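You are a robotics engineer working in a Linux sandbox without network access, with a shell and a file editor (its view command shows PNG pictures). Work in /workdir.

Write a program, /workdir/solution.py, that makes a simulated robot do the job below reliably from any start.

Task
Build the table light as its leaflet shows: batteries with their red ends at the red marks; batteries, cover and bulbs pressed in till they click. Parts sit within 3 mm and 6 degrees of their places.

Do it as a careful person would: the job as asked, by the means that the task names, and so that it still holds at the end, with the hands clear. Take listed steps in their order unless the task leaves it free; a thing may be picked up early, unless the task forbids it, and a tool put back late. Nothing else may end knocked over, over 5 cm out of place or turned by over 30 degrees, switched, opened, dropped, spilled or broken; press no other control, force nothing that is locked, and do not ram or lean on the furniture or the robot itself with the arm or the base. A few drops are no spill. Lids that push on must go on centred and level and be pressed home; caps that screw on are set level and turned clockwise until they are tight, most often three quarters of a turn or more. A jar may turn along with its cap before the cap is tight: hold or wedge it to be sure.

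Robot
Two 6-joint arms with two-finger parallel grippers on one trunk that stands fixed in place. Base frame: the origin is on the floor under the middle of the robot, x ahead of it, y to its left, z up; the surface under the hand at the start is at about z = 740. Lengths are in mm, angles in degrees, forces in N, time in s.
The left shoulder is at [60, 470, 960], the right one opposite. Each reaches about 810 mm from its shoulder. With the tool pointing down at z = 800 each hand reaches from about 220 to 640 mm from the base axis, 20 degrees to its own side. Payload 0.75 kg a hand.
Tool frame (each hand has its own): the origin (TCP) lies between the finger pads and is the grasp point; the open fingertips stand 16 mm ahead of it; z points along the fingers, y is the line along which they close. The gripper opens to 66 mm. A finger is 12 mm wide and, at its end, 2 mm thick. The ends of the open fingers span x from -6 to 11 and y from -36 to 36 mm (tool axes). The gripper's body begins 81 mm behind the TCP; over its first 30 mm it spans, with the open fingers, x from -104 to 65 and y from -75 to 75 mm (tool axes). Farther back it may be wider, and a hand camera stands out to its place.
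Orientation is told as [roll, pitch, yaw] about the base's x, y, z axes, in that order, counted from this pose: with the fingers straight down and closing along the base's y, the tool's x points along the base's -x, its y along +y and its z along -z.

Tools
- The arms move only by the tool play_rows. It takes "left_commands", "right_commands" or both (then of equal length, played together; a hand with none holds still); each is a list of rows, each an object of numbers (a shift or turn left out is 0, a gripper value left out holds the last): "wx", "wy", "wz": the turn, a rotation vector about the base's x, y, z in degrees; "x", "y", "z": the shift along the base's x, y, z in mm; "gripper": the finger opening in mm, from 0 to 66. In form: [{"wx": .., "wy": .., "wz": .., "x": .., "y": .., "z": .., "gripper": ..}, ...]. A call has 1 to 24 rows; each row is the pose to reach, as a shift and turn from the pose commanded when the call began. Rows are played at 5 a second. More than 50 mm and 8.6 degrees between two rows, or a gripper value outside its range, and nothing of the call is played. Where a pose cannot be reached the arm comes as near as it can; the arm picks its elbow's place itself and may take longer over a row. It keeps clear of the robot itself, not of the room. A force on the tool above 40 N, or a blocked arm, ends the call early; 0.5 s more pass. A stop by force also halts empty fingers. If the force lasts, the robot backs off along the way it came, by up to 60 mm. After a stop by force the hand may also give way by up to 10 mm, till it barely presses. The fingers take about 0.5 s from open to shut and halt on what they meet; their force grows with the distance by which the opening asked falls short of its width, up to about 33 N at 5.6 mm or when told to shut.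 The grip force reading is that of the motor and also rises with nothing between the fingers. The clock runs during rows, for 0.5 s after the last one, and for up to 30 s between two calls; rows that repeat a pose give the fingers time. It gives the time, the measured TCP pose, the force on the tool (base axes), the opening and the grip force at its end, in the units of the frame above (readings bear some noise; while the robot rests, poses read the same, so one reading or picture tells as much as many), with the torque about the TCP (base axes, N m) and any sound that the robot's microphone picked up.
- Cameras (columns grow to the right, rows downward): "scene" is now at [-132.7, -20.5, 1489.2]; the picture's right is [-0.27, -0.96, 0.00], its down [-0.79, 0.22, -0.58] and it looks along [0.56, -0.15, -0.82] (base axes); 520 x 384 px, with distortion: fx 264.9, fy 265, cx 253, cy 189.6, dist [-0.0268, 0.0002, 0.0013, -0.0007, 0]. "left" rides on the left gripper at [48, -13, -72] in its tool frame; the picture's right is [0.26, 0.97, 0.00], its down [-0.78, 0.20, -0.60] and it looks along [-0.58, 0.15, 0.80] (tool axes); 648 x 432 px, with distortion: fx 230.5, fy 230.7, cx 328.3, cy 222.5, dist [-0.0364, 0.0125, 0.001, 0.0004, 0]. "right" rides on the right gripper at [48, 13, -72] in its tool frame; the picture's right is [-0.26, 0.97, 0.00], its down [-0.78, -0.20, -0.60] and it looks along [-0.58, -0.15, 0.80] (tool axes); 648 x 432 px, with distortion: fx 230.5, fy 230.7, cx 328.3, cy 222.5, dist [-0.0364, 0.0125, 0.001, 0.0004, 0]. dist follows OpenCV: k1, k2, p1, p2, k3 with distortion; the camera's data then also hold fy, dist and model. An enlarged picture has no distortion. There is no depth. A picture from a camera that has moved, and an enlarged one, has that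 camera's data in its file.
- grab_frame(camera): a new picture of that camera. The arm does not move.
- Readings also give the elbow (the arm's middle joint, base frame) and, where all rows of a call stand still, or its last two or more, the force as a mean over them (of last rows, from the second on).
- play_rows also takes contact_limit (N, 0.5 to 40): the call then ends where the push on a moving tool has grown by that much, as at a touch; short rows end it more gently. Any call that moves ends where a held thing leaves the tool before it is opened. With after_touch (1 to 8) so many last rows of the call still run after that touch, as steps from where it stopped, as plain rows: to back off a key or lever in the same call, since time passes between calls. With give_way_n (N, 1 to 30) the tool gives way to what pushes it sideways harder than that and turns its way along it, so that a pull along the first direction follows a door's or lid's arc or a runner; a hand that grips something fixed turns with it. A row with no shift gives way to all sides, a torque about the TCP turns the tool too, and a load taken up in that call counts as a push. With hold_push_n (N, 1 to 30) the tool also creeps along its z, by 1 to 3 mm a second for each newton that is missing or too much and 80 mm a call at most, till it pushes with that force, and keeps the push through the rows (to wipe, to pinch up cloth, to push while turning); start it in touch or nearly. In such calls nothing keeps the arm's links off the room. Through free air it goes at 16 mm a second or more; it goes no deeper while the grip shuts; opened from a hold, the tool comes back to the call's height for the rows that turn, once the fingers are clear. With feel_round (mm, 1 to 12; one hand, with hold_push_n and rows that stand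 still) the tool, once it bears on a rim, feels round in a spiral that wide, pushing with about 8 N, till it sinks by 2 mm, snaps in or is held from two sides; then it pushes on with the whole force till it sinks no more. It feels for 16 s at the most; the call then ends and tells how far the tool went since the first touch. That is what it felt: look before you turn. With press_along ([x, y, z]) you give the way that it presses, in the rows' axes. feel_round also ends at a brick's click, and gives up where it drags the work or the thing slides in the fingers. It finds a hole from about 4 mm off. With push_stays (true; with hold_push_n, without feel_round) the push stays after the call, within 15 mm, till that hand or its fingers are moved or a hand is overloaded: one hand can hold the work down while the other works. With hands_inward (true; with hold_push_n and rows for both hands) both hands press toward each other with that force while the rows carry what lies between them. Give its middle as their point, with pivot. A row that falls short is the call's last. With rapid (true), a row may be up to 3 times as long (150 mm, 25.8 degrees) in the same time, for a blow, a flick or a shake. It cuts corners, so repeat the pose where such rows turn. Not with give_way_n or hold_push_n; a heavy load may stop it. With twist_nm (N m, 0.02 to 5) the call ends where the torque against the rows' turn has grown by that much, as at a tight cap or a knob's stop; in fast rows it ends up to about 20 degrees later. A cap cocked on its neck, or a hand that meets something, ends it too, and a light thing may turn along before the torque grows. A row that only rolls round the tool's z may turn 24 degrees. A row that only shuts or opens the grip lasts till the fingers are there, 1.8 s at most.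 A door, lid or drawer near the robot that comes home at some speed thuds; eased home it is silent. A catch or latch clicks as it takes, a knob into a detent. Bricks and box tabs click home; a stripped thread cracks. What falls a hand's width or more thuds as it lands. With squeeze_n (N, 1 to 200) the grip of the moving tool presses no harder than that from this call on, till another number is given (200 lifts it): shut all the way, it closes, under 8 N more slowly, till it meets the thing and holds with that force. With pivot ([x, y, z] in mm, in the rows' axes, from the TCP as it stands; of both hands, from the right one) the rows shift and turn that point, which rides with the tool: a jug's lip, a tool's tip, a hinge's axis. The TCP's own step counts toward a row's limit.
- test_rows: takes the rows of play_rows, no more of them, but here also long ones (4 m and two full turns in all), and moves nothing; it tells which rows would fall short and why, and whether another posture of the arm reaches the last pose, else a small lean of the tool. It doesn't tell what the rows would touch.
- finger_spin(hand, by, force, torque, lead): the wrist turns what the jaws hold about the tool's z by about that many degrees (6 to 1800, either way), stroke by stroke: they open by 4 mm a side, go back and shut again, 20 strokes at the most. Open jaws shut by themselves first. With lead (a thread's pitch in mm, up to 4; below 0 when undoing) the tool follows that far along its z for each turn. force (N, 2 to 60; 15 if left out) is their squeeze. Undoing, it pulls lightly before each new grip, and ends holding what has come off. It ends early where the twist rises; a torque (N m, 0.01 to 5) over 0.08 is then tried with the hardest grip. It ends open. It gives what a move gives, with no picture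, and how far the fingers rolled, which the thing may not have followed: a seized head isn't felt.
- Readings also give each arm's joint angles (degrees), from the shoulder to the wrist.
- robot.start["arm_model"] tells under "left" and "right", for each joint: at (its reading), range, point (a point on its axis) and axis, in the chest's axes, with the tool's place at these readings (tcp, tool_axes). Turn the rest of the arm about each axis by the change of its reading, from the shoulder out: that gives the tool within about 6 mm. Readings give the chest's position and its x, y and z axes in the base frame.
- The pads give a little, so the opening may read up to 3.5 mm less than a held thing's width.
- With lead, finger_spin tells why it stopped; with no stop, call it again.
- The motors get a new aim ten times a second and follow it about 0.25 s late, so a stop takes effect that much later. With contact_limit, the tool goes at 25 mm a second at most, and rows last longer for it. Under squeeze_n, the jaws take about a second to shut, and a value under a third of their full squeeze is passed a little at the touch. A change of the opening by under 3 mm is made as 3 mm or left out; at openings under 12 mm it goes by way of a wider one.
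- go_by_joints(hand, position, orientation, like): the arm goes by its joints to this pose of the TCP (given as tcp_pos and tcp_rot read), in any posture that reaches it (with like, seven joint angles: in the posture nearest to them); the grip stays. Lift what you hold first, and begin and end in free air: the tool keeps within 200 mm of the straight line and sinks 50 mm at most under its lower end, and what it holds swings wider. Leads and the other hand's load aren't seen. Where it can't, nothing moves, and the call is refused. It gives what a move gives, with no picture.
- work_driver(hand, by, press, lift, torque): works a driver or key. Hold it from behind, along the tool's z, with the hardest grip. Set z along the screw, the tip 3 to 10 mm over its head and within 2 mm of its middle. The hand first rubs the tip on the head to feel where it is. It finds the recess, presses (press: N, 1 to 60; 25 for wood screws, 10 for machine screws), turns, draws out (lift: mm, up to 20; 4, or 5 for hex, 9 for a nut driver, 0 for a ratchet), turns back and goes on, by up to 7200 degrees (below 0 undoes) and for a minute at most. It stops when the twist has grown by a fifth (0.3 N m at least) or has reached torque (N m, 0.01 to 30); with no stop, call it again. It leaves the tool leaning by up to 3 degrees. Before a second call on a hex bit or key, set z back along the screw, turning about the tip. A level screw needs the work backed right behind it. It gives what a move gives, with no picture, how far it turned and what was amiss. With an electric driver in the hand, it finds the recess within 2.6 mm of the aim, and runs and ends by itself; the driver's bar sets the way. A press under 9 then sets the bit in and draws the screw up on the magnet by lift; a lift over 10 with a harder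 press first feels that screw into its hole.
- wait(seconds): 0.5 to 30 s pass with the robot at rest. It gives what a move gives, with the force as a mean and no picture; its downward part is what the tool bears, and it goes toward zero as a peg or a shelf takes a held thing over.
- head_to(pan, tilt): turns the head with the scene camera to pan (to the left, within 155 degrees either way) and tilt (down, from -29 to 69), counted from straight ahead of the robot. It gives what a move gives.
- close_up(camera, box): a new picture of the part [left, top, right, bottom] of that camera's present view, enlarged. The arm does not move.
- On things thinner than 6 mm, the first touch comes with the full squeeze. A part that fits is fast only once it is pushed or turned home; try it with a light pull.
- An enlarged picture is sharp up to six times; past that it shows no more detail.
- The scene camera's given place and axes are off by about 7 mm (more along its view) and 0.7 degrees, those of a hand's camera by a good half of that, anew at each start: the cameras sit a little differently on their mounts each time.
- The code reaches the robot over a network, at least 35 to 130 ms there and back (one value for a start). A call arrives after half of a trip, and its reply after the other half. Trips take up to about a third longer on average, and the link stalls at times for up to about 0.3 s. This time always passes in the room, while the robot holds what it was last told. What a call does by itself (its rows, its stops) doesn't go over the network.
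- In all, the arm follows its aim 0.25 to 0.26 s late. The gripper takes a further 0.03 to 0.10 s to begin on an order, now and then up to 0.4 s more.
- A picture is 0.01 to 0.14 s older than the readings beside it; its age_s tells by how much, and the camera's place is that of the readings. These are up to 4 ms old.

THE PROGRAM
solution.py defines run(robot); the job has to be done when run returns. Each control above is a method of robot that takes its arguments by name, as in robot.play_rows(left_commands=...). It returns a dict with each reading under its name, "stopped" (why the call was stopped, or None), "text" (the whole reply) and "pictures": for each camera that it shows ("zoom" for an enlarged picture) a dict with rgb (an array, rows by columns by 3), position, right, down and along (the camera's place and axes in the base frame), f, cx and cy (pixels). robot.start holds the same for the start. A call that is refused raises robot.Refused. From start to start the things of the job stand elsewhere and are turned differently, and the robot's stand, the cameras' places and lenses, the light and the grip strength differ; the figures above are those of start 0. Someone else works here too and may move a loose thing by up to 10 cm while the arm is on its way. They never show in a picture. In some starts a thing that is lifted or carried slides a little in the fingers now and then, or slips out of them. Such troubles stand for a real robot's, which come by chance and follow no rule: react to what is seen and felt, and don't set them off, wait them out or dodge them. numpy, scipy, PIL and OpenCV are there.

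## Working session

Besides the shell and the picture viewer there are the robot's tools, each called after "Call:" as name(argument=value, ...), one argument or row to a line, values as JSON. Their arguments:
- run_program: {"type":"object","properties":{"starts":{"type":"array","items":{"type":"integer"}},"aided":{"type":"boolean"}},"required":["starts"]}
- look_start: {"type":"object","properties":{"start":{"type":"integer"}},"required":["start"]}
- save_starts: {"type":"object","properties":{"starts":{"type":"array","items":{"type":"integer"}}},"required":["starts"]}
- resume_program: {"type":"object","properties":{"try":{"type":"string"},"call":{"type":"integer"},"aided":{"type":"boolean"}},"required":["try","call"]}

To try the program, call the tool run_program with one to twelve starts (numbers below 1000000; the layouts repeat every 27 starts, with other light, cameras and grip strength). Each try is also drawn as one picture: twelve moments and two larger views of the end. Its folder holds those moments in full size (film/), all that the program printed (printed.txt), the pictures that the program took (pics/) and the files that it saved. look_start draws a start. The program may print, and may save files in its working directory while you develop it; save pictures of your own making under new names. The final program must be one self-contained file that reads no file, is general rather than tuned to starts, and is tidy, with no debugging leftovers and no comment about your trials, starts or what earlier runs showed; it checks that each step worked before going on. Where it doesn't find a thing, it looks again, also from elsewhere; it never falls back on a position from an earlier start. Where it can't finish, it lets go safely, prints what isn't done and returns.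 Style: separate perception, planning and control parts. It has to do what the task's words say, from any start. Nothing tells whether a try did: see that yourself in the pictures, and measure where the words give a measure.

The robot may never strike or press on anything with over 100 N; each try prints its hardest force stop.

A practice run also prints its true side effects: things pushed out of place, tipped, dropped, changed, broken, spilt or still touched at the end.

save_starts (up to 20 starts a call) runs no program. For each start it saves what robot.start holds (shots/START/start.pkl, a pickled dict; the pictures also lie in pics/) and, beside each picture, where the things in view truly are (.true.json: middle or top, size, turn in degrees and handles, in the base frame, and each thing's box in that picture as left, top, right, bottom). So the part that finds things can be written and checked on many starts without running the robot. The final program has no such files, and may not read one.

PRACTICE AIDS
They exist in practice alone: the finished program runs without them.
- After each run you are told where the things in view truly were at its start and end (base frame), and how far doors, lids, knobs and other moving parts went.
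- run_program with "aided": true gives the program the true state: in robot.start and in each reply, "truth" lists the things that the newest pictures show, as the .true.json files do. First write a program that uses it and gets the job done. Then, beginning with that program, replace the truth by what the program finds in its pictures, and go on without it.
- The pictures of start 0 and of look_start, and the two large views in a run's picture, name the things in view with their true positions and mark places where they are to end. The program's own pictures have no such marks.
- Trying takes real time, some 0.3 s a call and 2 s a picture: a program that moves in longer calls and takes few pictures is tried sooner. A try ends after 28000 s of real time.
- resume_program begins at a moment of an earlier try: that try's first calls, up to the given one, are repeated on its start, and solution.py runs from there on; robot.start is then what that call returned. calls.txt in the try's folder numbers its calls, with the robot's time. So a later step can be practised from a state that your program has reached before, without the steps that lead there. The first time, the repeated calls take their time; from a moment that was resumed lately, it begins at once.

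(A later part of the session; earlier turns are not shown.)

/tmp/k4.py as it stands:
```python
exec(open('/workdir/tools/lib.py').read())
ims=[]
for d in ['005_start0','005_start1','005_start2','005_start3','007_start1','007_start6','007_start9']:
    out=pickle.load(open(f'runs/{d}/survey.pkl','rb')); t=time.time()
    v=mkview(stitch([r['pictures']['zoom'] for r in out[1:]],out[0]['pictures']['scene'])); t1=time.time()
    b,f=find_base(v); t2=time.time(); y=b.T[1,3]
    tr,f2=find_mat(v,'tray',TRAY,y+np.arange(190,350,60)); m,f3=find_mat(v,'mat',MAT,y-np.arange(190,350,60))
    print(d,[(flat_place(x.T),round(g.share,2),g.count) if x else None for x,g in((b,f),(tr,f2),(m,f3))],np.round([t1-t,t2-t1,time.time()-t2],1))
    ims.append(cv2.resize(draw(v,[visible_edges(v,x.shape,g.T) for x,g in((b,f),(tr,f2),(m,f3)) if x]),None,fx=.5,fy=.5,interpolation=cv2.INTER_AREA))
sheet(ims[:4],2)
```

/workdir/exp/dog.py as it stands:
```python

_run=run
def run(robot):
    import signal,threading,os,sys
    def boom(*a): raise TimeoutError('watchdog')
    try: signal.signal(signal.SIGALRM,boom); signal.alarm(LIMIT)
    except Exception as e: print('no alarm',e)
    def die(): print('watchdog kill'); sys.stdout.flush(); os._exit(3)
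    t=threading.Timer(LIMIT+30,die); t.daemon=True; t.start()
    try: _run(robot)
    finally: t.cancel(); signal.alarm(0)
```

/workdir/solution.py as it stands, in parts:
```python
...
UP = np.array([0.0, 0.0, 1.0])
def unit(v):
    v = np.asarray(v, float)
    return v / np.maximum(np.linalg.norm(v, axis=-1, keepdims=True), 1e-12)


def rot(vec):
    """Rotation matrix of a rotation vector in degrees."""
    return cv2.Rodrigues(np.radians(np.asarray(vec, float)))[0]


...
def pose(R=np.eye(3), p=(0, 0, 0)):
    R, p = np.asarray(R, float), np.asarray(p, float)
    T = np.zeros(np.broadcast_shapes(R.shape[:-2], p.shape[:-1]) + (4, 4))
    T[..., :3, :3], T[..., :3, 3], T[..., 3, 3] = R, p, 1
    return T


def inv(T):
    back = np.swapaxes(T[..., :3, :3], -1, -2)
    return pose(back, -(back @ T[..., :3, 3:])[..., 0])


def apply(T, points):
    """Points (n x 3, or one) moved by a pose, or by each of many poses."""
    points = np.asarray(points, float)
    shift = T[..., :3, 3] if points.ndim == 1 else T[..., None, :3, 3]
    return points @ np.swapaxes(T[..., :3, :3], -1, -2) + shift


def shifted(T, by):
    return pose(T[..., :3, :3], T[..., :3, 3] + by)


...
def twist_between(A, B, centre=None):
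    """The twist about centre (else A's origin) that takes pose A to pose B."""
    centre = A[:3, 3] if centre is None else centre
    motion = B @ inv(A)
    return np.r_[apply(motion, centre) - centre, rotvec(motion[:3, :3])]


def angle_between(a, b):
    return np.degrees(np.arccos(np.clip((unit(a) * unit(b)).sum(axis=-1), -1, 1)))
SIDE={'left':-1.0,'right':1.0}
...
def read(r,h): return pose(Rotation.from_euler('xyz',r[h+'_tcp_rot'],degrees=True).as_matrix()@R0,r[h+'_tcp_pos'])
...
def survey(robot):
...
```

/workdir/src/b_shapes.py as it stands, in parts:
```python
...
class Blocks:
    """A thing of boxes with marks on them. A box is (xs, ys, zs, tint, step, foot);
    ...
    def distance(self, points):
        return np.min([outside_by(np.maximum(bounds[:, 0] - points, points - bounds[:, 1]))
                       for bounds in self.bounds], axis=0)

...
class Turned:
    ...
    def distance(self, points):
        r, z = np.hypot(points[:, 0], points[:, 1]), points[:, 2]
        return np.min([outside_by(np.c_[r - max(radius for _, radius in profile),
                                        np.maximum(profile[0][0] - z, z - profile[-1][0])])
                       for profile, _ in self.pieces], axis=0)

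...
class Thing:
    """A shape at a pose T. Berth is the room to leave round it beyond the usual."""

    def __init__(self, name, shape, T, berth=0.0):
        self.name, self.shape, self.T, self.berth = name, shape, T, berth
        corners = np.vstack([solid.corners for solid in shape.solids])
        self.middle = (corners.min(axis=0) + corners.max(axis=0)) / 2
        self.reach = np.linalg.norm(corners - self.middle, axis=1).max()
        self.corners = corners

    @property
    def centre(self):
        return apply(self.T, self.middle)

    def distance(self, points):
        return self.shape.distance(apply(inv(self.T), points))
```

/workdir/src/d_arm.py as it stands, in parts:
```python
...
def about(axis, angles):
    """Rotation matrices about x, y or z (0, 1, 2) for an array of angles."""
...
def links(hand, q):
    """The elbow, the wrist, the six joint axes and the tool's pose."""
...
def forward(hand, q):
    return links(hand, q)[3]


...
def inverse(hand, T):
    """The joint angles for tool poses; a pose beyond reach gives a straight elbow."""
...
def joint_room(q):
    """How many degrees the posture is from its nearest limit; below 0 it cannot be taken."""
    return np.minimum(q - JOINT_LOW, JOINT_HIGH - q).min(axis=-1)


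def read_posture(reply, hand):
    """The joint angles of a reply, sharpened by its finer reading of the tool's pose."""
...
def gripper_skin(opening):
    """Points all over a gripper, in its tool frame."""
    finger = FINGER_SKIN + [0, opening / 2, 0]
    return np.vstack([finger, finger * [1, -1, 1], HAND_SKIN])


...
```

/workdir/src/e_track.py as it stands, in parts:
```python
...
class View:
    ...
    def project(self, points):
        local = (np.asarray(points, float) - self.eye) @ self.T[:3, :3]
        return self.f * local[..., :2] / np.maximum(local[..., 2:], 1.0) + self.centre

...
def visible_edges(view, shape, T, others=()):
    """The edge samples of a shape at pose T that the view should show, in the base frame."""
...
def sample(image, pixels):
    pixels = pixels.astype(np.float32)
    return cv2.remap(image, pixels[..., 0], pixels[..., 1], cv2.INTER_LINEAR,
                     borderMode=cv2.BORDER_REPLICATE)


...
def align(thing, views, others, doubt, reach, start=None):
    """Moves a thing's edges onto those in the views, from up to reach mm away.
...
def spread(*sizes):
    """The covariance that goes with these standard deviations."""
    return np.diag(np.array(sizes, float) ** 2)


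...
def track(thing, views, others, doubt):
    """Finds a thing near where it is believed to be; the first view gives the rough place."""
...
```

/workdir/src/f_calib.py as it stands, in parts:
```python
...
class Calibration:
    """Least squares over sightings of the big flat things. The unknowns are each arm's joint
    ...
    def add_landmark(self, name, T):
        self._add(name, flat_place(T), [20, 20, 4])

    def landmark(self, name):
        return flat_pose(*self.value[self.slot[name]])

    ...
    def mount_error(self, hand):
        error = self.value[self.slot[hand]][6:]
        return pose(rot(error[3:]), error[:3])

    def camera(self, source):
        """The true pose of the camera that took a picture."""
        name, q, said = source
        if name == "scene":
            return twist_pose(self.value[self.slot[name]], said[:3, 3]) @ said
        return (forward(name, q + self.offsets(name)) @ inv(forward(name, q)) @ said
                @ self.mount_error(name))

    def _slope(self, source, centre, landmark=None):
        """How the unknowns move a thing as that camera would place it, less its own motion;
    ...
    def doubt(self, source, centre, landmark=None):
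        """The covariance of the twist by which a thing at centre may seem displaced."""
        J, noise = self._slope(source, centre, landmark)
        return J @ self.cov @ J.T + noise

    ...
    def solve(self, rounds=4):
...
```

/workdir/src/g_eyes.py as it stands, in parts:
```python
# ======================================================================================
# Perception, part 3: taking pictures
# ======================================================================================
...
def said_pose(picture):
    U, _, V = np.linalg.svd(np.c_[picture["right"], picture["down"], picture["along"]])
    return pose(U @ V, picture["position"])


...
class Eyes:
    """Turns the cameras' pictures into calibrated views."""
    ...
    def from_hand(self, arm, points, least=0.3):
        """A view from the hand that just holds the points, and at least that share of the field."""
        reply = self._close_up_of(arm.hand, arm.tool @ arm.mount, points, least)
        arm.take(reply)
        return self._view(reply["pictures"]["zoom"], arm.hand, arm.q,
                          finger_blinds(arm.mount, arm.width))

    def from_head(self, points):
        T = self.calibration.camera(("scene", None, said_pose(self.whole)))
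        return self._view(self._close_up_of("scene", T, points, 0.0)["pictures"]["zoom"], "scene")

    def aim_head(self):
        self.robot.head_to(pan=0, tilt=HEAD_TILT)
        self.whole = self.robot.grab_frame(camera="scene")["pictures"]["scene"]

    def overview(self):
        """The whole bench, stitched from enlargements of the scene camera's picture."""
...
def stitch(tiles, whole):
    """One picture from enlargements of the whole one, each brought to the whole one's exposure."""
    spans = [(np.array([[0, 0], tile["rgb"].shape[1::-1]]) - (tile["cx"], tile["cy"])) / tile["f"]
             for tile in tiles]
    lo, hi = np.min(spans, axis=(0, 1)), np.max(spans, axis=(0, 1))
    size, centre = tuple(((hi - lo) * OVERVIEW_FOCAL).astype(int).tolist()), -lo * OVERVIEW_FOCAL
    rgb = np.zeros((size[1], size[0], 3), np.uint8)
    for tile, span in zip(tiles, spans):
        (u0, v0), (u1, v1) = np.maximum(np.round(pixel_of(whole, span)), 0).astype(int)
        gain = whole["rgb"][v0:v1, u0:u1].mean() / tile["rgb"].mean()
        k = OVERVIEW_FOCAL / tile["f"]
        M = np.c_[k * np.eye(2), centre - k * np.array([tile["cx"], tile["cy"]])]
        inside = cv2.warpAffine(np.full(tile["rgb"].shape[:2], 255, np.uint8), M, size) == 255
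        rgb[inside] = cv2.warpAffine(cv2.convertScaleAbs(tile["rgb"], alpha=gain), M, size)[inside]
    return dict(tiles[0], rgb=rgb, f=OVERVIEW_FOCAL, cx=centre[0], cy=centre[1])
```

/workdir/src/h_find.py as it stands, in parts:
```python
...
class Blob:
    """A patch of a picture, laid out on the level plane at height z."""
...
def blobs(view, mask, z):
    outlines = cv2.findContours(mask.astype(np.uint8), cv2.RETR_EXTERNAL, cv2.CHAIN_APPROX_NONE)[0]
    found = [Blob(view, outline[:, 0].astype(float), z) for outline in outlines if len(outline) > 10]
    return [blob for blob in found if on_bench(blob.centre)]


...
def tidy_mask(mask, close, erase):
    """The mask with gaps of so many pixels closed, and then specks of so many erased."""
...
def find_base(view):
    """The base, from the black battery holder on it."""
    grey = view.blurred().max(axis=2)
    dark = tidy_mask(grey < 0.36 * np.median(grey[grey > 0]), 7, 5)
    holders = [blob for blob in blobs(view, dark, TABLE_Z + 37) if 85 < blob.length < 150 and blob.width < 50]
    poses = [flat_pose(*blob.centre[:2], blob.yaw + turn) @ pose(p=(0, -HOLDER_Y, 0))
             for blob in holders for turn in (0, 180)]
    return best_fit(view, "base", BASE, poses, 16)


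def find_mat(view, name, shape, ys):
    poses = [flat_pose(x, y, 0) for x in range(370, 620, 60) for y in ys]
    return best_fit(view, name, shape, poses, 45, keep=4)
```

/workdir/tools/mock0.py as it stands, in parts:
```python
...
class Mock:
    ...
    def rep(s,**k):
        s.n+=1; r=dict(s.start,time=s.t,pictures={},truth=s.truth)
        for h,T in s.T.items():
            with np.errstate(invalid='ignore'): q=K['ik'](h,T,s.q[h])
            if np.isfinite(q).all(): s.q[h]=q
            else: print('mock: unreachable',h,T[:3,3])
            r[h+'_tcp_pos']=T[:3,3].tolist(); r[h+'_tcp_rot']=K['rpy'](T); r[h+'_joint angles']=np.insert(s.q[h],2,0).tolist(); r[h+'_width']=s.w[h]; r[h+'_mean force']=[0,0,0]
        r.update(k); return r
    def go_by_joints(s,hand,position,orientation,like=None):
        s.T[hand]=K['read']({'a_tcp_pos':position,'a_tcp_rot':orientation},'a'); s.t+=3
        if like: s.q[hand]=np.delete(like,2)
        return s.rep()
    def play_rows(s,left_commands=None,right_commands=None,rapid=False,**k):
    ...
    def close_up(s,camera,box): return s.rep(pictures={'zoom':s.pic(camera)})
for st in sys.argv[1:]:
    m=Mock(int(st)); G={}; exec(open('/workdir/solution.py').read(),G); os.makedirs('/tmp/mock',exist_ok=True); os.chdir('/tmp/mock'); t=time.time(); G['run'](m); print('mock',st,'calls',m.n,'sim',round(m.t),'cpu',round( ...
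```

View /workdir/v/a.png

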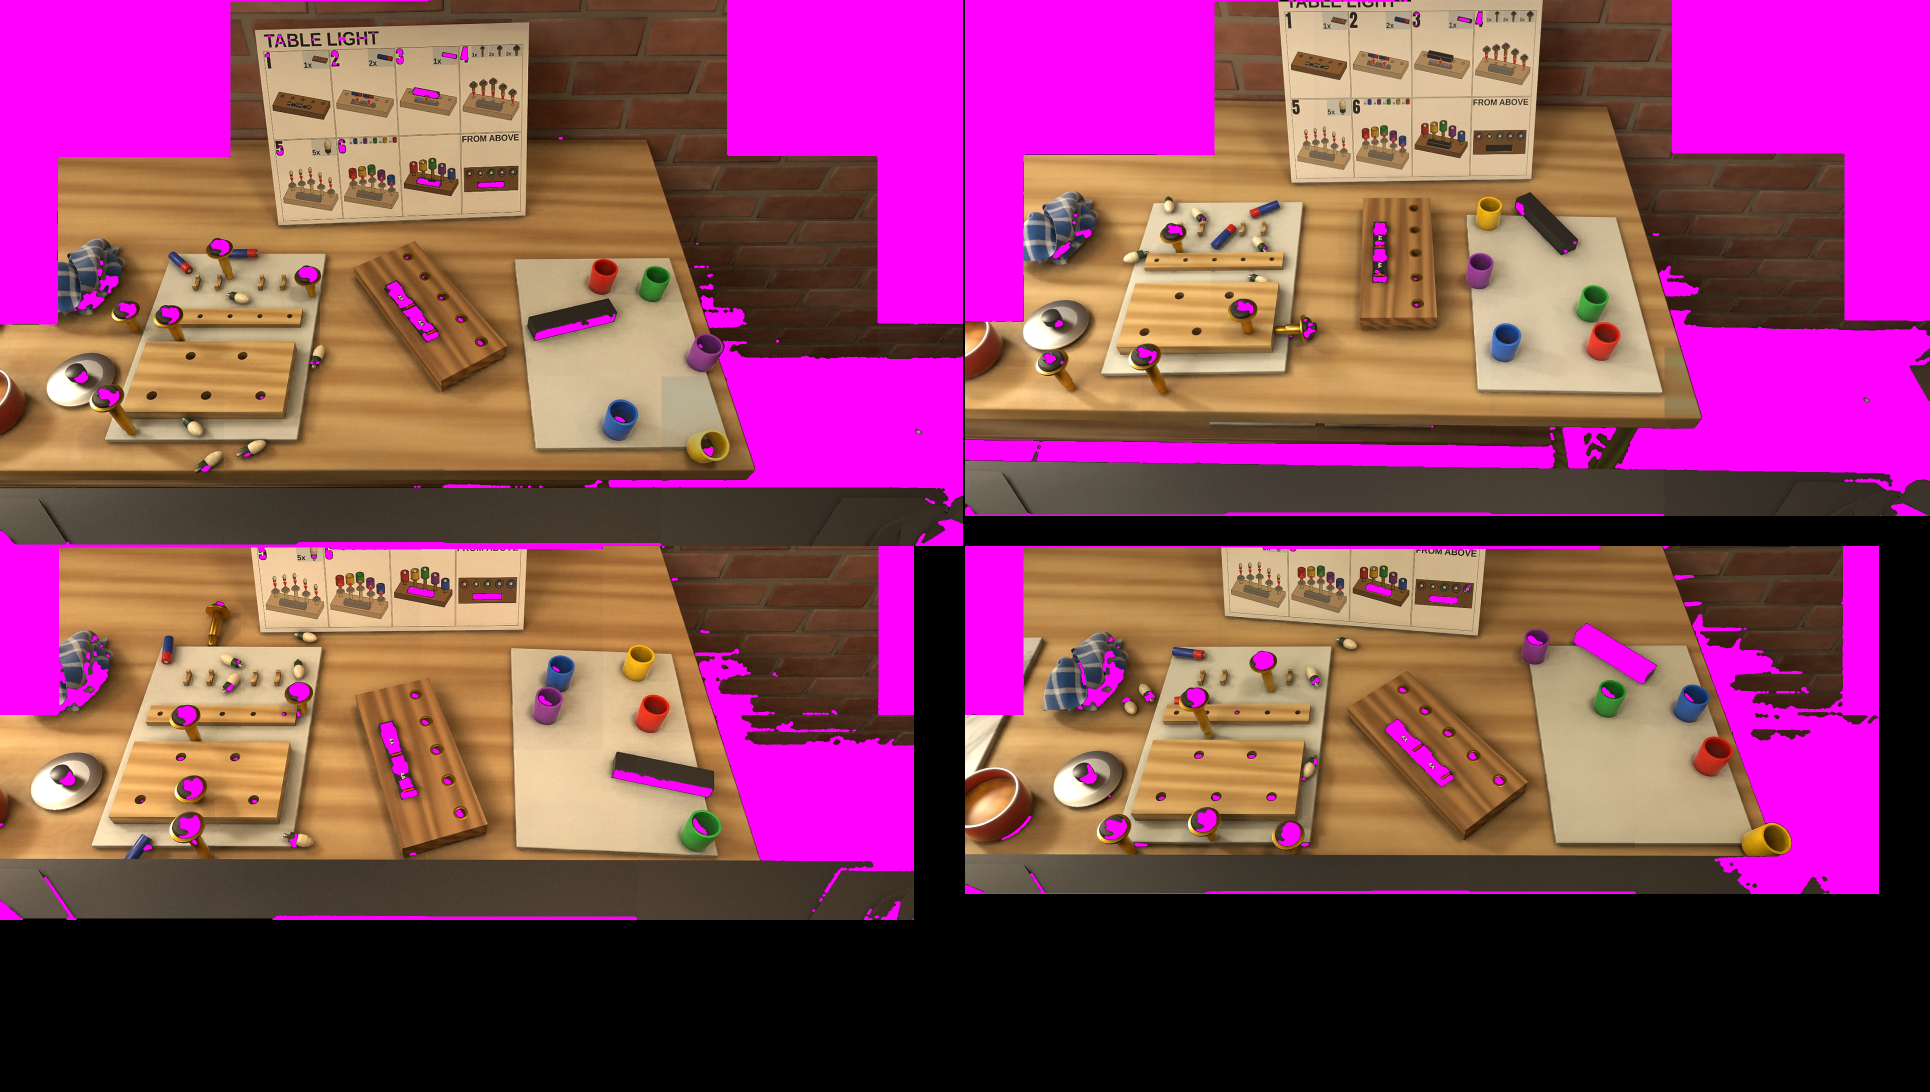

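```bash
cd /workdir; python3 - <<'E'
s=open('/workdir/src/g_eyes.py').read()
s=s.replace('''gain = whole["rgb"][v0:v1, u0:u1].mean() / tile["rgb"].mean()''','''gain = whole["rgb"][v0:v1, u0:u1].mean(axis=(0, 1)) / tile["rgb"].mean(axis=(0, 1))''')
s=s.replace('''cv2.warpAffine(cv2.convertScaleAbs(tile["rgb"], alpha=gain), M, size)[inside]''','''cv2.warpAffine(np.clip(tile["rgb"] * gain, 0, 255), M, size)[inside]''')
s=s.replace("whole one's exposure","whole one's colours")
open('/workdir/src/g_eyes.py','w').write(s)
s=open('/workdir/src/h_find.py').read()
s=s.replace('''    outlines = cv2.findContours(mask.astype(np.uint8), cv2.RETR_EXTERNAL, cv2.CHAIN_APPROX_NONE)[0]
    found = [Blob(view, outline[:, 0].astype(float), z) for outline in outlines if len(outline) > 10]
''','''    outlines, family = cv2.findContours(mask.astype(np.uint8), cv2.RETR_CCOMP, cv2.CHAIN_APPROX_NONE)
    found = [Blob(view, outline[:, 0].astype(float), z) for i, outline in enumerate(outlines)
             if len(outline) > 10 and family[0, i, 3] < 0]
''')
s=s.replace('''    dark = tidy_mask(grey < 0.36 * np.median(grey[grey > 0]), 7, 5)
    holders = [blob for blob in blobs(view, dark, TABLE_Z + 37) if 85 < blob.length < 150 and blob.width < 50]
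''','''    bench = [(x, y, TABLE_Z) for x in range(320, 600, 20) for y in range(-300, 300, 20)]
    level = np.median(sample(grey, view.project(bench)[None]))
    holders = [blob for share in (0.3, 0.42)
               for blob in blobs(view, tidy_mask(grey < share * level, 7, 5), TABLE_Z + 37)
               if 85 < blob.length < 150 and blob.width < 50]
''')
open('/workdir/src/h_find.py','w').write(s)
E
python3 /tmp/k4.py
cat > src/j_room.py <<'E'


# ======================================================================================
# Planning, part 1: the room, and ways through it
# ======================================================================================

FAR = 40.0
HAND_PAD = 4.0
WRIST_RADIUS = 36.0
TRANSIT_ROOM = 18.0


def block(name, xs, ys, zs, T=np.eye(4), berth=0.0, care=1.0):
    return Thing(name, Blocks([], plain=[(xs, ys, zs)]), T, berth, care)


TABLE = block("table", (-200, 1200), (-1200, 1200), (TABLE_Z - 100, TABLE_Z), berth=0.4, care=0.0)
TRUNK = block("trunk", (-300, 165), (-620, 620), (700, 840), berth=8.0)


def arm_points(arm, postures, opening, load=None):
    """Points over the hand, its wrist and a load (given in the tool frame) for each posture,
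    and how far each point is to stay from things."""
    elbow, wrist, _, T = links(arm.hand, postures + arm.offsets)
    skin = gripper_skin(opening)
    pads = np.r_[np.zeros(2 * len(FINGER_SKIN)), np.full(len(HAND_SKIN), HAND_PAD)]
    if load is not None:
        skin, pads = np.vstack([skin, load]), np.r_[pads, np.zeros(len(load))]
    forearm = wrist[:, None] + np.linspace(0, 0.6, 6)[:, None] * (elbow - wrist)[:, None]
    return np.concatenate([apply(T, skin), forearm], axis=1), np.r_[pads, np.full(6, WRIST_RADIUS)]


def gaps(points, pads, things):
    """For each set of points and each thing, the room between them beyond the thing's berth."""
    room = np.full((len(points), len(things)), FAR)
    lo, hi = points.min(axis=1) - WRIST_RADIUS, points.max(axis=1) + WRIST_RADIUS
    for k, thing in enumerate(things):
        corners = apply(thing.T, thing.corners)
        near_lo, near_hi = corners.min(axis=0) - FAR - thing.berth, corners.max(axis=0) + FAR + thing.berth
        sets = np.flatnonzero(np.all((hi > near_lo) & (lo < near_hi), axis=1))
        if len(sets):
            part = points[sets]
            i, j = np.nonzero(np.all((part > near_lo) & (part < near_hi), axis=2))
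            np.minimum.at(room[:, k], sets[i], thing.distance(part[i, j]) - pads[j] - thing.berth)
    return room


def crowding(room, things):
    """What it costs to come so near to the things; without bound where one would be touched."""
    care = np.array([thing.care for thing in things])
    cost = (care * np.exp(-np.maximum(room, 0) / 5.0)).sum(axis=1)
    return np.where(room.min(axis=1) < 0, np.inf, cost)


def in_steps(hand, postures, mm, degrees):
    """The path through the postures, straight in the joints, cut into steps no longer than given."""
    path = [np.asarray(postures[0], float)]
    for a, b in zip(postures, postures[1:]):
        fine = np.linspace(a, b, 41)
        T = forward(hand, fine)
        shift = np.linalg.norm(np.diff(T[:, :3, 3], axis=0), axis=1) / mm
        trace = np.einsum("nij,nij->n", T[1:, :3, :3], T[:-1, :3, :3])
        turn = np.degrees(np.arccos(np.clip((trace - 1) / 2, -1, 1))) / degrees
        swing = np.abs(b - a).max() / 40 / (1.5 * degrees)
        done = np.r_[0, np.cumsum(np.maximum(np.maximum(shift, turn), swing) + 1e-9)]
        marks = np.linspace(0, done[-1], int(np.ceil(done[-1])) + 1)[1:]
        path += [a + (b - a) * share for share in np.interp(marks, done, np.linspace(0, 1, 41))]
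    return np.array(path)


def raised(arm, q, height):
    """The posture with the tool so much higher, drawn in if the arm is too short for that."""
    T = arm.tool_at(q)
    inward = unit((SHOULDER[arm.hand] - T[:3, 3]) * [1, 1, 0])
    for share in (0.0, 0.25, 0.5, -0.3):
        higher = arm.posture_for(shifted(T, height * (UP + share * inward)))
        if joint_room(higher) > -3 and np.abs(higher - q).max() < 20 + 0.25 * height:
            return higher
    return q - [0, height / 9, 0, 0, 0, 0]


def route(arm, goal, things, opening, load=None):
    """Postures that lead from the arm's to the goal, and the least room along them."""
    def room_along(postures):
        path = in_steps(arm.hand, postures, 12, 4)
        return gaps(*arm_points(arm, path, opening, load), things).min(axis=1), path

    start, best = arm.q, (-np.inf, None)
    ends = gaps(*arm_points(arm, np.array([start, goal]), opening, load), things).min(axis=1)
    lifts = [(0, 0), (0, 50), (50, 0), (50, 50), (50, 110), (110, 50), (110, 110), (180, 180)]
    ways = [[start, raised(arm, start, a), raised(arm, goal, b), goal] for a, b in lifts]
    ways.append([start, raised(arm, start, 130), READY, raised(arm, goal, 130), goal])
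    for way in ways:
        way = [q for i, q in enumerate(way) if i == 0 or np.abs(q - way[i - 1]).max() > 0.05]
        if len(way) < 2:
            return [goal], ends.min()
        room, path = room_along(way)
        gone = np.r_[0, np.cumsum(np.linalg.norm(np.diff(forward(arm.hand, path)[:, :3, 3], axis=0), axis=1))]
        wanted = np.minimum(ends[0] + 0.12 * gone, ends[1] + 0.12 * (gone[-1] - gone)) - 2
        spare = (room - np.minimum(wanted, TRANSIT_ROOM)).min()
        if spare > best[0]:
            best = (spare, way[1:], room.min())
        if spare >= 0:
            break
    return best[1:]


def viewpoints(arm, target, distance, direction, lean):
    """Postures from which the hand's camera sees the target from about that direction."""
    sight = unit([-0.2, -0.05 * SIDE[arm.hand], 1.0])
    swing = np.cross(-UP, unit(direction))
    toward = rot(unit(swing) * angle_between(-UP, direction))
    R = np.array([toward @ rot(tilt * about(2, around)[0]) @ about(2, roll) @ TOOL_DOWN
                  for tilt in np.linspace(0, lean, 3) for around in range(0, 360, 45 if tilt else 360)
                  for roll in range(0, 360, 24)])
    q = arm.posture_for(pose(R, target - R @ (arm.mount[:3, 3] + distance * sight)))
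    return q[joint_room(q) > 6]
E
python3 - <<'E'
s=open('/workdir/src/b_shapes.py').read()
s=s.replace('''    """A shape at a pose T. Berth is the room to leave round it beyond the usual."""

    def __init__(self, name, shape, T, berth=0.0):
        self.name, self.shape, self.T, self.berth = name, shape, T, berth''','''    """A shape at a pose T. Berth is the room that has to stay round it; care, how much it
    matters to leave more."""

    def __init__(self, name, shape, T, berth=0.6, care=0.5):
        self.name, self.shape, self.T, self.berth, self.care = name, shape, T, berth, care''')
open('/workdir/src/b_shapes.py','w').write(s)
E
cat > src/m_control.py <<'E'


# ======================================================================================
# Control, part 1: moving a soft arm
# ======================================================================================

# A joint rests short of its aim, by LAG_UP after it went up and by LAG_DOWN after it went down.
LAG_UP = np.array([0.25, -0.35, -0.05, 0.25, 0.2, 0.4])
LAG_DOWN = np.array([-0.3, -1.6, -1.2, -0.2, -0.2, -0.35])
STIFFNESS = np.array([3.5, 3.8, 4.5, 1.0, 2.2, 0.5])  # N m for a degree
STEP_NOISE = np.array([0.06, 0.13, 0.13, 0.12, 0.12, 0.12])


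class Trouble(Exception):
    """A step did not go as planned."""


class Arm:
    """One arm: what it reads, what it is told, and where that truly puts the tool."""

    def __init__(self, robot, hand, calibration):
        self.robot, self.hand, self.calibration = robot, hand, calibration
        self.take(robot.start)
        self.said_mount = inv(forward(hand, self.q)) @ said_pose(robot.start["pictures"][hand])
        self.aim, self.slack, self.opening = self.q.copy(), np.zeros(6), FULL_OPENING
        self.clicks, self.load = 0, None

    def take(self, reply):
        self.reply, self.q = reply, read_posture(reply, self.hand)
        self.width = reply[self.hand + "_width"]
        self.force = np.array(reply[self.hand + "_ft_force"], float)

    @property
    def offsets(self):
        return self.calibration.offsets(self.hand)

    @property
    def mount(self):
        return self.said_mount @ self.calibration.mount_error(self.hand)

    @property
    def tool(self):
        return self.tool_at(self.q)

    def tool_at(self, q):
        return forward(self.hand, q + self.offsets)

    def posture_for(self, T):
        return inverse(self.hand, T) - self.offsets

    def reset_to(self, q):
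        """Goes to a posture by the robot's own way, which leaves no doubt about the aim."""
        T = forward(self.hand, q)
        turn = Rotation.from_matrix(T[:3, :3] @ TOOL_DOWN).as_euler("xyz", degrees=True)
        before = self.q
        self.take(self.robot.go_by_joints(hand=self.hand, position=T[:3, 3].tolist(), orientation=turn.tolist(),
                                          like=np.insert(q, 2, 0.0).tolist()))
        self.aim, self.slack = np.array(q, float), np.clip(self.q - before, -1, 1)

    def play(self, aims, opening=None, **options):
        """Plays one row for each aim. Raises Trouble if the arm is stopped or falls short."""
        self.opening = self.opening if opening is None else float(np.clip(opening, 0, FULL_OPENING))
        for first in range(0, len(aims), 24):
            part, origin = aims[first:first + 24], forward(self.hand, self.aim)
            rows = [dict(zip(("x", "y", "z", "wx", "wy", "wz"), twist_between(origin, T).tolist()))
                    for T in forward(self.hand, np.array(part))]
            if opening is not None:
                rows = [dict(row, gripper=self.opening) for row in rows]
            self.take(self.robot.play_rows(**{self.hand + "_commands": rows}, **options))
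            self.clicks += "click" in self.reply["text"]
            short = [key for key in self.reply if "out of reach" in key]
            if self.reply["stopped"] or short:
                self.aim, self.slack = self.q.copy(), np.zeros(6)
                raise Trouble(self.reply["stopped"] or short[0])
            for aim in part:
                self.slack = np.clip(self.slack + 2 * (aim - self.aim) / (LAG_UP - LAG_DOWN), -1, 1)
                self.aim = np.array(aim)

    def follow(self, postures, opening=None, speed=44.0, rest=0):
        """Moves through the postures at up to speed mm a row, aiming ahead by the joints' lag."""
        slack, aims, at = self.slack, [], self.q
        for goal in postures:
            for q in in_steps(self.hand, [at, goal], speed, 7.0 * speed / 44)[1:]:
                slack = np.clip(slack + 3 * (q - at) / (LAG_UP - LAG_DOWN), -1, 1)
                aims.append(q + LAG_DOWN + (slack + 1) / 2 * (LAG_UP - LAG_DOWN))
                at = q
            aims.append(aims[-1])
        aims = in_steps(self.hand, [self.aim, *aims[:-1]], *((140, 24) if speed > 50 else (49, 8.4)))[1:]
        self.play([*aims, *[aims[-1]] * rest], opening, **({"rapid": True} if speed > 50 else {}))

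    def set_opening(self, opening):
        self.play([self.aim] * 3, opening)
E
cat > exp/surv.py <<'E'
LIMIT=900
import pickle
def run(robot):
    cal=Calibration(); eyes=Eyes(robot,cal); arms={h:Arm(robot,h,cal) for h in SIDE}; D=dict(views=[],truth=[])
    def keep(v): D['views'].append(dict(rgb=cv2.imencode('.png',v.rgb)[1],f=v.f,centre=v.centre,source=v.source,blinds=[b.corners for b in v.blinds]))
    _cu=robot.close_up
    class R:
        start=robot.start
        def __getattr__(s,k): return getattr(robot,k)
        def close_up(s,**k):
            r=robot.close_up(**k); D['truth']+=r.get('truth',[]); return r
    eyes.robot=R()
    try:
        for a in arms.values(): a.reset_to(PARKED)
        eyes.aim_head(); v=eyes.overview(); keep(v); D['whole']=eyes.whole
        base,f=find_base(v); y=base.T[1,3]
        tray,f2=find_mat(v,'tray',TRAY,y+np.arange(190,350,60)); mat,f3=find_mat(v,'mat',MAT,y-np.arange(190,350,60))
        marks=[base,tray,mat]
        for t,g in zip(marks,(f,f2,f3)): cal.add_landmark(t.name,t.T); cal.sight(v,t.name,g)
        cal.solve()
        keep(eyes.from_head([(base.T[0,3]+dx,y+dy,z) for dx,z in((120,740),(380,1000)) for dy in(-270,270)]))
        roof=block('roof',(150,760),(-700,700),(700,875)); wall=block('wall',(base.T[0,3]+170,1000),(y-300,y+300),(700,1200))
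        things=[roof,wall,TRUNK]
        for h,a in arms.items():
            side=tray if h=='left' else mat
            plan=[(side,(0,0),330,20),(base,(0,0),270,45),(side,(110,0),270,35),(side,(-130,0),270,30),(base,(0,0),220,55),(side,(0,0),300,40)]
            for thing,(x,y_),d,lean in plan:
                tgt=apply(thing.T,[x,y_,15]); q=np.vstack([viewpoints(a,tgt,d*k,-UP,lean) for k in(1,1.25)])
                if len(q): q=q[gaps(*arm_points(a,q,66),things).min(axis=1)>0]
                if not len(q): print('no view',h,thing.name); continue
                def gain(q):
                    J,N=cal._slope((h,q,forward(h,q)@a.said_mount),tgt,thing.name); N=N+spread(.5,.5,.5,.2,.2,.2)
                    return np.linalg.slogdet(np.eye(6)+np.linalg.solve(N,J@cal.cov@J.T))[1]
                q=max(q,key=lambda q:gain(q)-np.abs(q-a.q).max()/100)
                way,room=route(a,q,things,66); a.follow(way,speed=90,rest=1)
                eye=(a.tool@a.mount)
                v=eyes.from_hand(a,[tgt],0.56); keep(v); out=[]
                for t in sorted(marks,key=lambda t:t is not thing):
                    v.T=cal.camera(v.source); t.T=cal.landmark(t.name)
                    if len(visible_edges(v,t.shape,t.T))<50: continue
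                    dbt=cal.doubt(v.source,t.centre,t.name)
                    g=track(t,[v],(),dbt*2); g=align(t,[v],(),dbt*2+spread(3,3,3,1,1,1),2,g.T)
                    out.append((t.name,round(g.share,2),g.count,np.round(twist_between(t.T,g.T,t.centre),1).tolist()))
                    if g.share>.6 and g.count>50: cal.sight(v,t.name,g); cal.solve()
                D.setdefault('log',[]).append((h,np.round(q).tolist(),round(room),out))
            D[h]=cal.value[cal.slot[h]]
            way,room=route(a,PARKED,things,66); a.follow(way,speed=90)
    finally:
        D['cal']=dict(slot=cal.slot,value=cal.value,cov=cal.cov); D['mount']={h:a.said_mount for h,a in arms.items()}
        pickle.dump(D,open('data.pkl','wb'))
E
cat > tools/build.sh <<'E'
#!/bin/sh
# build.sh [exp files...]: sources + extras + watchdog -> solution.py
cd /workdir; cat src/*.py "$@" exp/dog.py > solution.py; python3 -m py_compile solution.py
E
chmod +x tools/build.sh; tools/build.sh exp/surv.py
cat > tools/mock1.py <<'E'
"""dry run: kinematic arms, real scene tiles of runs/007_start6, blank hand pictures"""
src=open('/workdir/tools/mock0.py').read(); a=src.index('for st in sys.argv'); exec(src[:a])
S=pickle.load(open('/workdir/runs/007_start6/survey.pkl','rb'))
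class M(Mock):
    k=0
    def grab_frame(s,camera): return s.rep(pictures=S[0]['pictures']) if camera=='scene' else Mock.grab_frame(s,camera)
    def close_up(s,camera,box):
        assert all(isinstance(b,int) for b in box)
        if camera!='scene': return Mock.close_up(s,camera,box)
        s.k+=1; return s.rep(pictures=S[1+s.k%(len(S)-1)]['pictures'])
m=M(6); G={}; exec(open('/workdir/solution.py').read(),G); os.makedirs('/tmp/mock',exist_ok=True); os.chdir('/tmp/mock'); t=time.time(); G['run'](m); print('mock calls',m.n,'sim',round(m.t),'cpu',round(time.time()-t,1))
E
timeout 200 python3 tools/mock1.py; python3 -c "
import pickle;D=pickle.load(open('/tmp/mock/data.pkl','rb'))
for l in D['log']:print(l[:3])"
```

```text
005_start0 [(array([ 520.01, -186.5 ,  162.64]), 0.92, 544), (array([460.71, 108.77,  -0.19]), 0.9, 447), (array([ 465.12, -454.6 ,    1.08]), 0.83, 77)] [0.3 0.2 0.4]
005_start1 [(array([373.29, -37.78, 170.54]), 0.9, 541), (array([407.56, 204.17,   0.08]), 0.9, 405), (array([ 420.75, -353.85,    3.71]), 0.86, 77)] [0.3 0.2 0.3]
005_start2 [(array([ 490.56,   21.89, -147.35]), 0.9, 496), (array([449.65, 311.73,   0.05]), 0.88, 405), (array([ 438.49, -243.8 ,    0.72]), 0.86, 77)] [0.3 0.3 0.3]
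005_start3 [(array([ 564.09,   14.72, -178.95]), 0.92, 545), (array([527.82, 295.92,   1.46]), 0.93, 405), (array([ 500.6 , -219.63,   -0.97]), 0.9, 77)] [0.3 0.2 0.3]
007_start1 [(array([373.14, -37.79, 170.5 ]), 0.9, 539), (array([407.51, 204.16,   0.07]), 0.9, 405), (array([ 420.66, -353.86,    3.73]), 0.86, 77)] [0.1 0.2 0.3]
007_start6 [(array([ 364.14,   32.96, -162.35]), 0.89, 498), (array([411.86, 310.98,  -0.02]), 0.89, 405), (array([ 409.83, -226.94,   -2.75]), 0.81, 77)] [0.2 0.2 0.3]
007_start9 [(array([ 371.81,  -37.08, -141.07]), 0.89, 497), (array([407.59, 244.68,  -0.58]), 0.91, 405), (array([ 391.82, -309.53,   -0.09]), 0.7, 77)] [0.2 0.2 0.3]
mock calls 39 sim 47 cpu 3.2
('left', [7.0, 19.0, 79.0, 16.0, 95.0, 6.0], 23)
('left', [39.0, 36.0, 63.0, 23.0, 84.0, -36.0], 16)
('left', [-8.0, 27.0, 88.0, 36.0, 74.0, -69.0], 3)
('left', [21.0, 22.0, 92.0, 10.0, 95.0, -77.0], 7)
('left', [56.0, 41.0, 59.0, -0.0, 80.0, -64.0], 8)
('left', [50.0, 45.0, 53.0, -26.0, 112.0, -73.0], 11)
('right', [18.0, 21.0, 76.0, 18.0, 93.0, 41.0], 3)
('right', [44.0, 48.0, 42.0, 22.0, 90.0, -28.0], 4)
('right', [53.0, 32.0, 77.0, -35.0, 78.0, -81.0], 15)
('right', [64.0, 32.0, 76.0, -13.0, 100.0, -103.0], 16)
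('right', [60.0, 56.0, 30.0, 0.0, 94.0, -132.0], 8)
('right', [48.0, 36.0, 57.0, -14.0, 101.0, -145.0], 11)
```

```bash
cd /workdir; python3 - <<'E'
s=open('exp/surv.py').read()
s=s.replace("    finally:\n","""        if abs(base.T[0,3]-515)<12 and y<-170:
            a=arms['left']; a.reset_to(READY); T0=forward('left',a.aim)
            for yy in (150,400):
              for yaw,z in((0,755),(90,755),(180,755),(0,850),(0,800)):
                for x in range(250,100,-10):
                    r=robot.test_rows(left_commands=[dict(zip(('x','y','z','wx','wy','wz'),twist_between(T0,pose(about(2,yaw-20*(yaw>90))@TOOL_DOWN,(x,yy,z))).tolist()))])
                    if x==250 and yaw==0 and z==755 and yy==150: ok=r['text'][:40]; print(r['text'][:300])
                    if r['text'][:40]!=ok: print(yy,yaw,z,x,r['text'][:200]); break
    finally:
""")
open('exp/surv.py','w').write(s)
E
tools/build.sh exp/surv.py
```

```text
(no output)
```

Call:
run_program(
  starts=[0,1,3],
  aided=true,
)

```text
start 0: the program crashed; ended at 11 s after 15 calls; force stops 0; side effects: none; picture: runs/011_start0/film.png
truly, at the start (base frame, mm): table light base middle [515.0, -184.0, 761.0], turned 163.0 degrees; short stem middle [573.0, 138.0, 778.0], turned -135.0 degrees; red shade middle [573.0, -448.0, 768.0], turned 146.0 degrees; medium stem middle [536.0, 241.0, 780.0], turned -28.0 degrees; yellow shade middle [269.0, -344.0, 764.0], turned -172.0 degrees; tall stem middle [299.0, 175.0, 798.0], turned -161.0 degrees; green shade middle [580.0, -513.0, 768.0], turned 27.0 degrees; medium stem middle [443.0, 136.0, 788.0], turned -179.0 degrees; purple shade middle [565.0, -354.0, 768.0], turned 156.0 degrees; short stem middle [637.0, -15.0,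 770.0], turned 16.0 degrees; blue shade middle [496.0, -558.0, 768.0], turned 27.0 degrees; push-in bulb middle [588.0, 189.0, 755.0], turned -18.0 degrees; push-in bulb middle [383.0, -26.0, 747.0], turned 74.0 degrees; push-in bulb middle [519.0, 188.0, 755.0], turned -89.0 degrees; push-in bulb middle [516.0, 27.0, 755.0], turned 174.0 degrees; push-in bulb middle [277.0, 107.0, 751.0], turned -163.0 degrees
truly, at the end (base frame, mm): table light base middle [515.0, -184.0, 761.0], turned 163.0 degrees; short stem middle [573.0, 138.0, 778.0], turned -135.0 degrees; red shade middle [573.0, -448.0, 768.0], turned 146.0 degrees; medium stem middle [536.0, 241.0, 780.0], turned -28.0 degrees; yellow shade middle [269.0, -344.0, 764.0], turned -172.0 degrees; tall stem middle [299.0, 175.0, 798.0], turned -161.0 degrees; green shade middle [580.0, -513.0, 768.0], turned 27.0 degrees; medium stem middle [443.0, 136.0, 788.0], turned -179.0 degrees; purple shade middle [565.0, -354.0, 768.0], turned 156.0 degrees; short stem middle [637.0, -15.0, 770.0], turned 16.0 degrees; blue shade middle [496.0, -558.0, 768.0], turned 27.0 degrees; push-in bulb middle [588.0, 189.0, 755.0], turned -18.0 degrees; push-in bulb middle [383.0, -26.0, 747.0], turned 74.0 degrees; push-in bulb middle [519.0, 188.0, 755.0], turned -89.0 degrees; push-in bulb middle [516.0, 27.0, 755.0], turned 174.0 degrees; push-in bulb middle [277.0, 107.0, 751.0], turned -163.0 degrees
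Traceback (most recent call last):
  File "solution.py", line 1232, in run
    try: _run(robot)
         ~~~~^^^^^^^
  File "solution.py", line 1201, in run
    v=eyes.from_hand(a,[tgt],0.56); keep(v); out=[]
  File "solution.py", line 842, in from_hand
    arm.take(reply)
    ~~~~~~~~^^^^^^^
  File "solution.py", line 1101, in take
    self.reply, self.q = reply, read_posture(reply, self.hand)
                                ~~~~~~~~~~~~^^^^^^^^^^^^^^^^^^
  File "solution.py", line 415, in read_posture
    q = np.delete(np.array(reply[hand + "_joint angles"], float), 2)
                           ~~~~~^^^^^^^^^^^^^^^^^^^^^^^^
KeyError: 'left_joint angles'

start 1: the program crashed; ended at 12 s after 15 calls; force stops 0; side effects: none; picture: runs/011_start1/film.png
truly, at the start (base frame, mm): table light base middle [369.0, -32.0, 761.0], turned 170.0 degrees; short stem middle [234.0, 139.0, 758.0], turned 85.0 degrees; red shade middle [228.0, -379.0, 764.0], turned 170.0 degrees; medium stem middle [553.0, 124.0, 788.0], turned 159.0 degrees; yellow shade middle [402.0, -321.0, 768.0], turned -98.0 degrees; tall stem middle [290.0, 282.0, 799.0], turned 90.0 degrees; green shade middle [577.0, -215.0, 765.0], turned 61.0 degrees; medium stem middle [223.0, 316.0, 780.0], turned 175.0 degrees; purple shade middle [219.0, -277.0, 764.0], turned 59.0 degrees; short stem middle [481.0, 192.0, 778.0], turned 17.0 degrees; blue shade middle [406.0, -395.0, 768.0], turned -90.0 degrees; push-in bulb middle [336.0, 327.0, 755.0], turned 92.0 degrees; push-in bulb middle [454.0, 65.0, 747.0], turned -68.0 degrees; push-in bulb middle [246.0, 65.0, 747.0], turned 174.0 degrees; push-in bulb middle [361.0, 94.0, 755.0], turned -122.0 degrees; push-in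 bulb middle [496.0, 355.0, 747.0], turned 17.0 degrees
truly, at the end (base frame, mm): table light base middle [369.0, -32.0, 761.0], turned 170.0 degrees; short stem middle [234.0, 139.0, 758.0], turned 85.0 degrees; red shade middle [228.0, -379.0, 764.0], turned 170.0 degrees; medium stem middle [553.0, 124.0, 788.0], turned 159.0 degrees; yellow shade middle [402.0, -321.0, 768.0], turned -98.0 degrees; tall stem middle [290.0, 282.0, 799.0], turned 90.0 degrees; green shade middle [577.0, -215.0, 765.0], turned 61.0 degrees; medium stem middle [223.0, 316.0, 780.0], turned 175.0 degrees; purple shade middle [219.0, -277.0, 764.0], turned 59.0 degrees; short stem middle [481.0, 192.0, 778.0], turned 17.0 degrees; blue shade middle [406.0, -395.0, 768.0], turned -90.0 degrees; push-in bulb middle [336.0, 327.0, 755.0], turned 92.0 degrees; push-in bulb middle [454.0, 65.0, 747.0], turned -68.0 degrees; push-in bulb middle [246.0, 65.0, 747.0], turned 174.0 degrees; push-in bulb middle [361.0, 94.0, 755.0], turned -122.0 degrees; push-in bulb middle [496.0, 355.0, 747.0], turned 17.0 degrees
Traceback (most recent call last):
  File "solution.py", line 1232, in run
    try: _run(robot)
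         ~~~~^^^^^^^
  File "solution.py", line 1201, in run
    v=eyes.from_hand(a,[tgt],0.56); keep(v); out=[]
  File "solution.py", line 842, in from_hand
    arm.take(reply)
    ~~~~~~~~^^^^^^^
  File "solution.py", line 1101, in take
    self.reply, self.q = reply, read_posture(reply, self.hand)
                                ~~~~~~~~~~~~^^^^^^^^^^^^^^^^^^
  File "solution.py", line 415, in read_posture
    q = np.delete(np.array(reply[hand + "_joint angles"], float), 2)
                           ~~~~~^^^^^^^^^^^^^^^^^^^^^^^^
KeyError: 'left_joint angles'

start 3: the program crashed; ended at 11 s after 15 calls; force stops 0; side effects: none; picture: runs/011_start3/film.png
truly, at the start (base frame, mm): table light base middle [558.0, 10.0, 761.0], turned -179.0 degrees; short stem middle [572.0, 350.0, 778.0], turned 93.0 degrees; red shade middle [398.0, -278.0, 768.0], turned -132.0 degrees; medium stem middle [328.0, 445.0, 780.0], turned 69.0 degrees; yellow shade middle [651.0, -137.0, 768.0], turned 14.0 degrees; tall stem middle [325.0, 321.0, 790.0], turned 150.0 degrees; green shade middle [465.0, -274.0, 768.0], turned -100.0 degrees; medium stem middle [409.0, 215.0, 789.0], turned 92.0 degrees; purple shade middle [526.0, -115.0, 768.0], turned 21.0 degrees; short stem middle [420.0, 152.0, 758.0], turned -14.0 degrees; blue shade middle [394.0, -142.0, 768.0], turned -32.0 degrees; push-in bulb middle [676.0, 391.0, 755.0], turned -49.0 degrees; push-in bulb middle [586.0, 227.0, 755.0], turned -77.0 degrees; push-in bulb middle [558.0, 414.0, 755.0], turned -124.0 degrees; push-in bulb middle [649.0, 336.0, 755.0], turned 153.0 degrees; push-in bulb middle [512.0, 218.0, 755.0], turned 127.0 degrees
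truly, at the end (base frame, mm): table light base middle [558.0, 10.0, 761.0], turned -179.0 degrees; short stem middle [572.0, 350.0, 778.0], turned 93.0 degrees; red shade middle [398.0, -278.0, 768.0], turned -132.0 degrees; medium stem middle [328.0, 445.0, 780.0], turned 69.0 degrees; yellow shade middle [651.0, -137.0, 768.0], turned 14.0 degrees; tall stem middle [325.0, 321.0, 790.0], turned 150.0 degrees; green shade middle [465.0, -274.0, 768.0], turned -100.0 degrees; medium stem middle [409.0, 215.0, 789.0], turned 92.0 degrees; purple shade middle [526.0, -115.0, 768.0], turned 21.0 degrees; short stem middle [420.0, 152.0, 758.0], turned -14.0 degrees; blue shade middle [394.0, -142.0, 768.0], turned -32.0 degrees; push-in bulb middle [676.0, 391.0, 755.0], turned -49.0 degrees; push-in bulb middle [586.0, 227.0, 755.0], turned -77.0 degrees; push-in bulb middle [558.0, 414.0, 755.0], turned -124.0 degrees; push-in bulb middle [649.0, 336.0, 755.0], turned 153.0 degrees; push-in bulb middle [512.0, 218.0, 755.0], turned 127.0 degrees
Traceback (most recent call last):
  File "solution.py", line 1232, in run
    try: _run(robot)
         ~~~~^^^^^^^
  File "solution.py", line 1201, in run
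    v=eyes.from_hand(a,[tgt],0.56); keep(v); out=[]
  File "solution.py", line 842, in from_hand
    arm.take(reply)
    ~~~~~~~~^^^^^^^
  File "solution.py", line 1101, in take
    self.reply, self.q = reply, read_posture(reply, self.hand)
                                ~~~~~~~~~~~~^^^^^^^^^^^^^^^^^^
  File "solution.py", line 415, in read_posture
    q = np.delete(np.array(reply[hand + "_joint angles"], float), 2)
                           ~~~~~^^^^^^^^^^^^^^^^^^^^^^^^
KeyError: 'left_joint angles'
```

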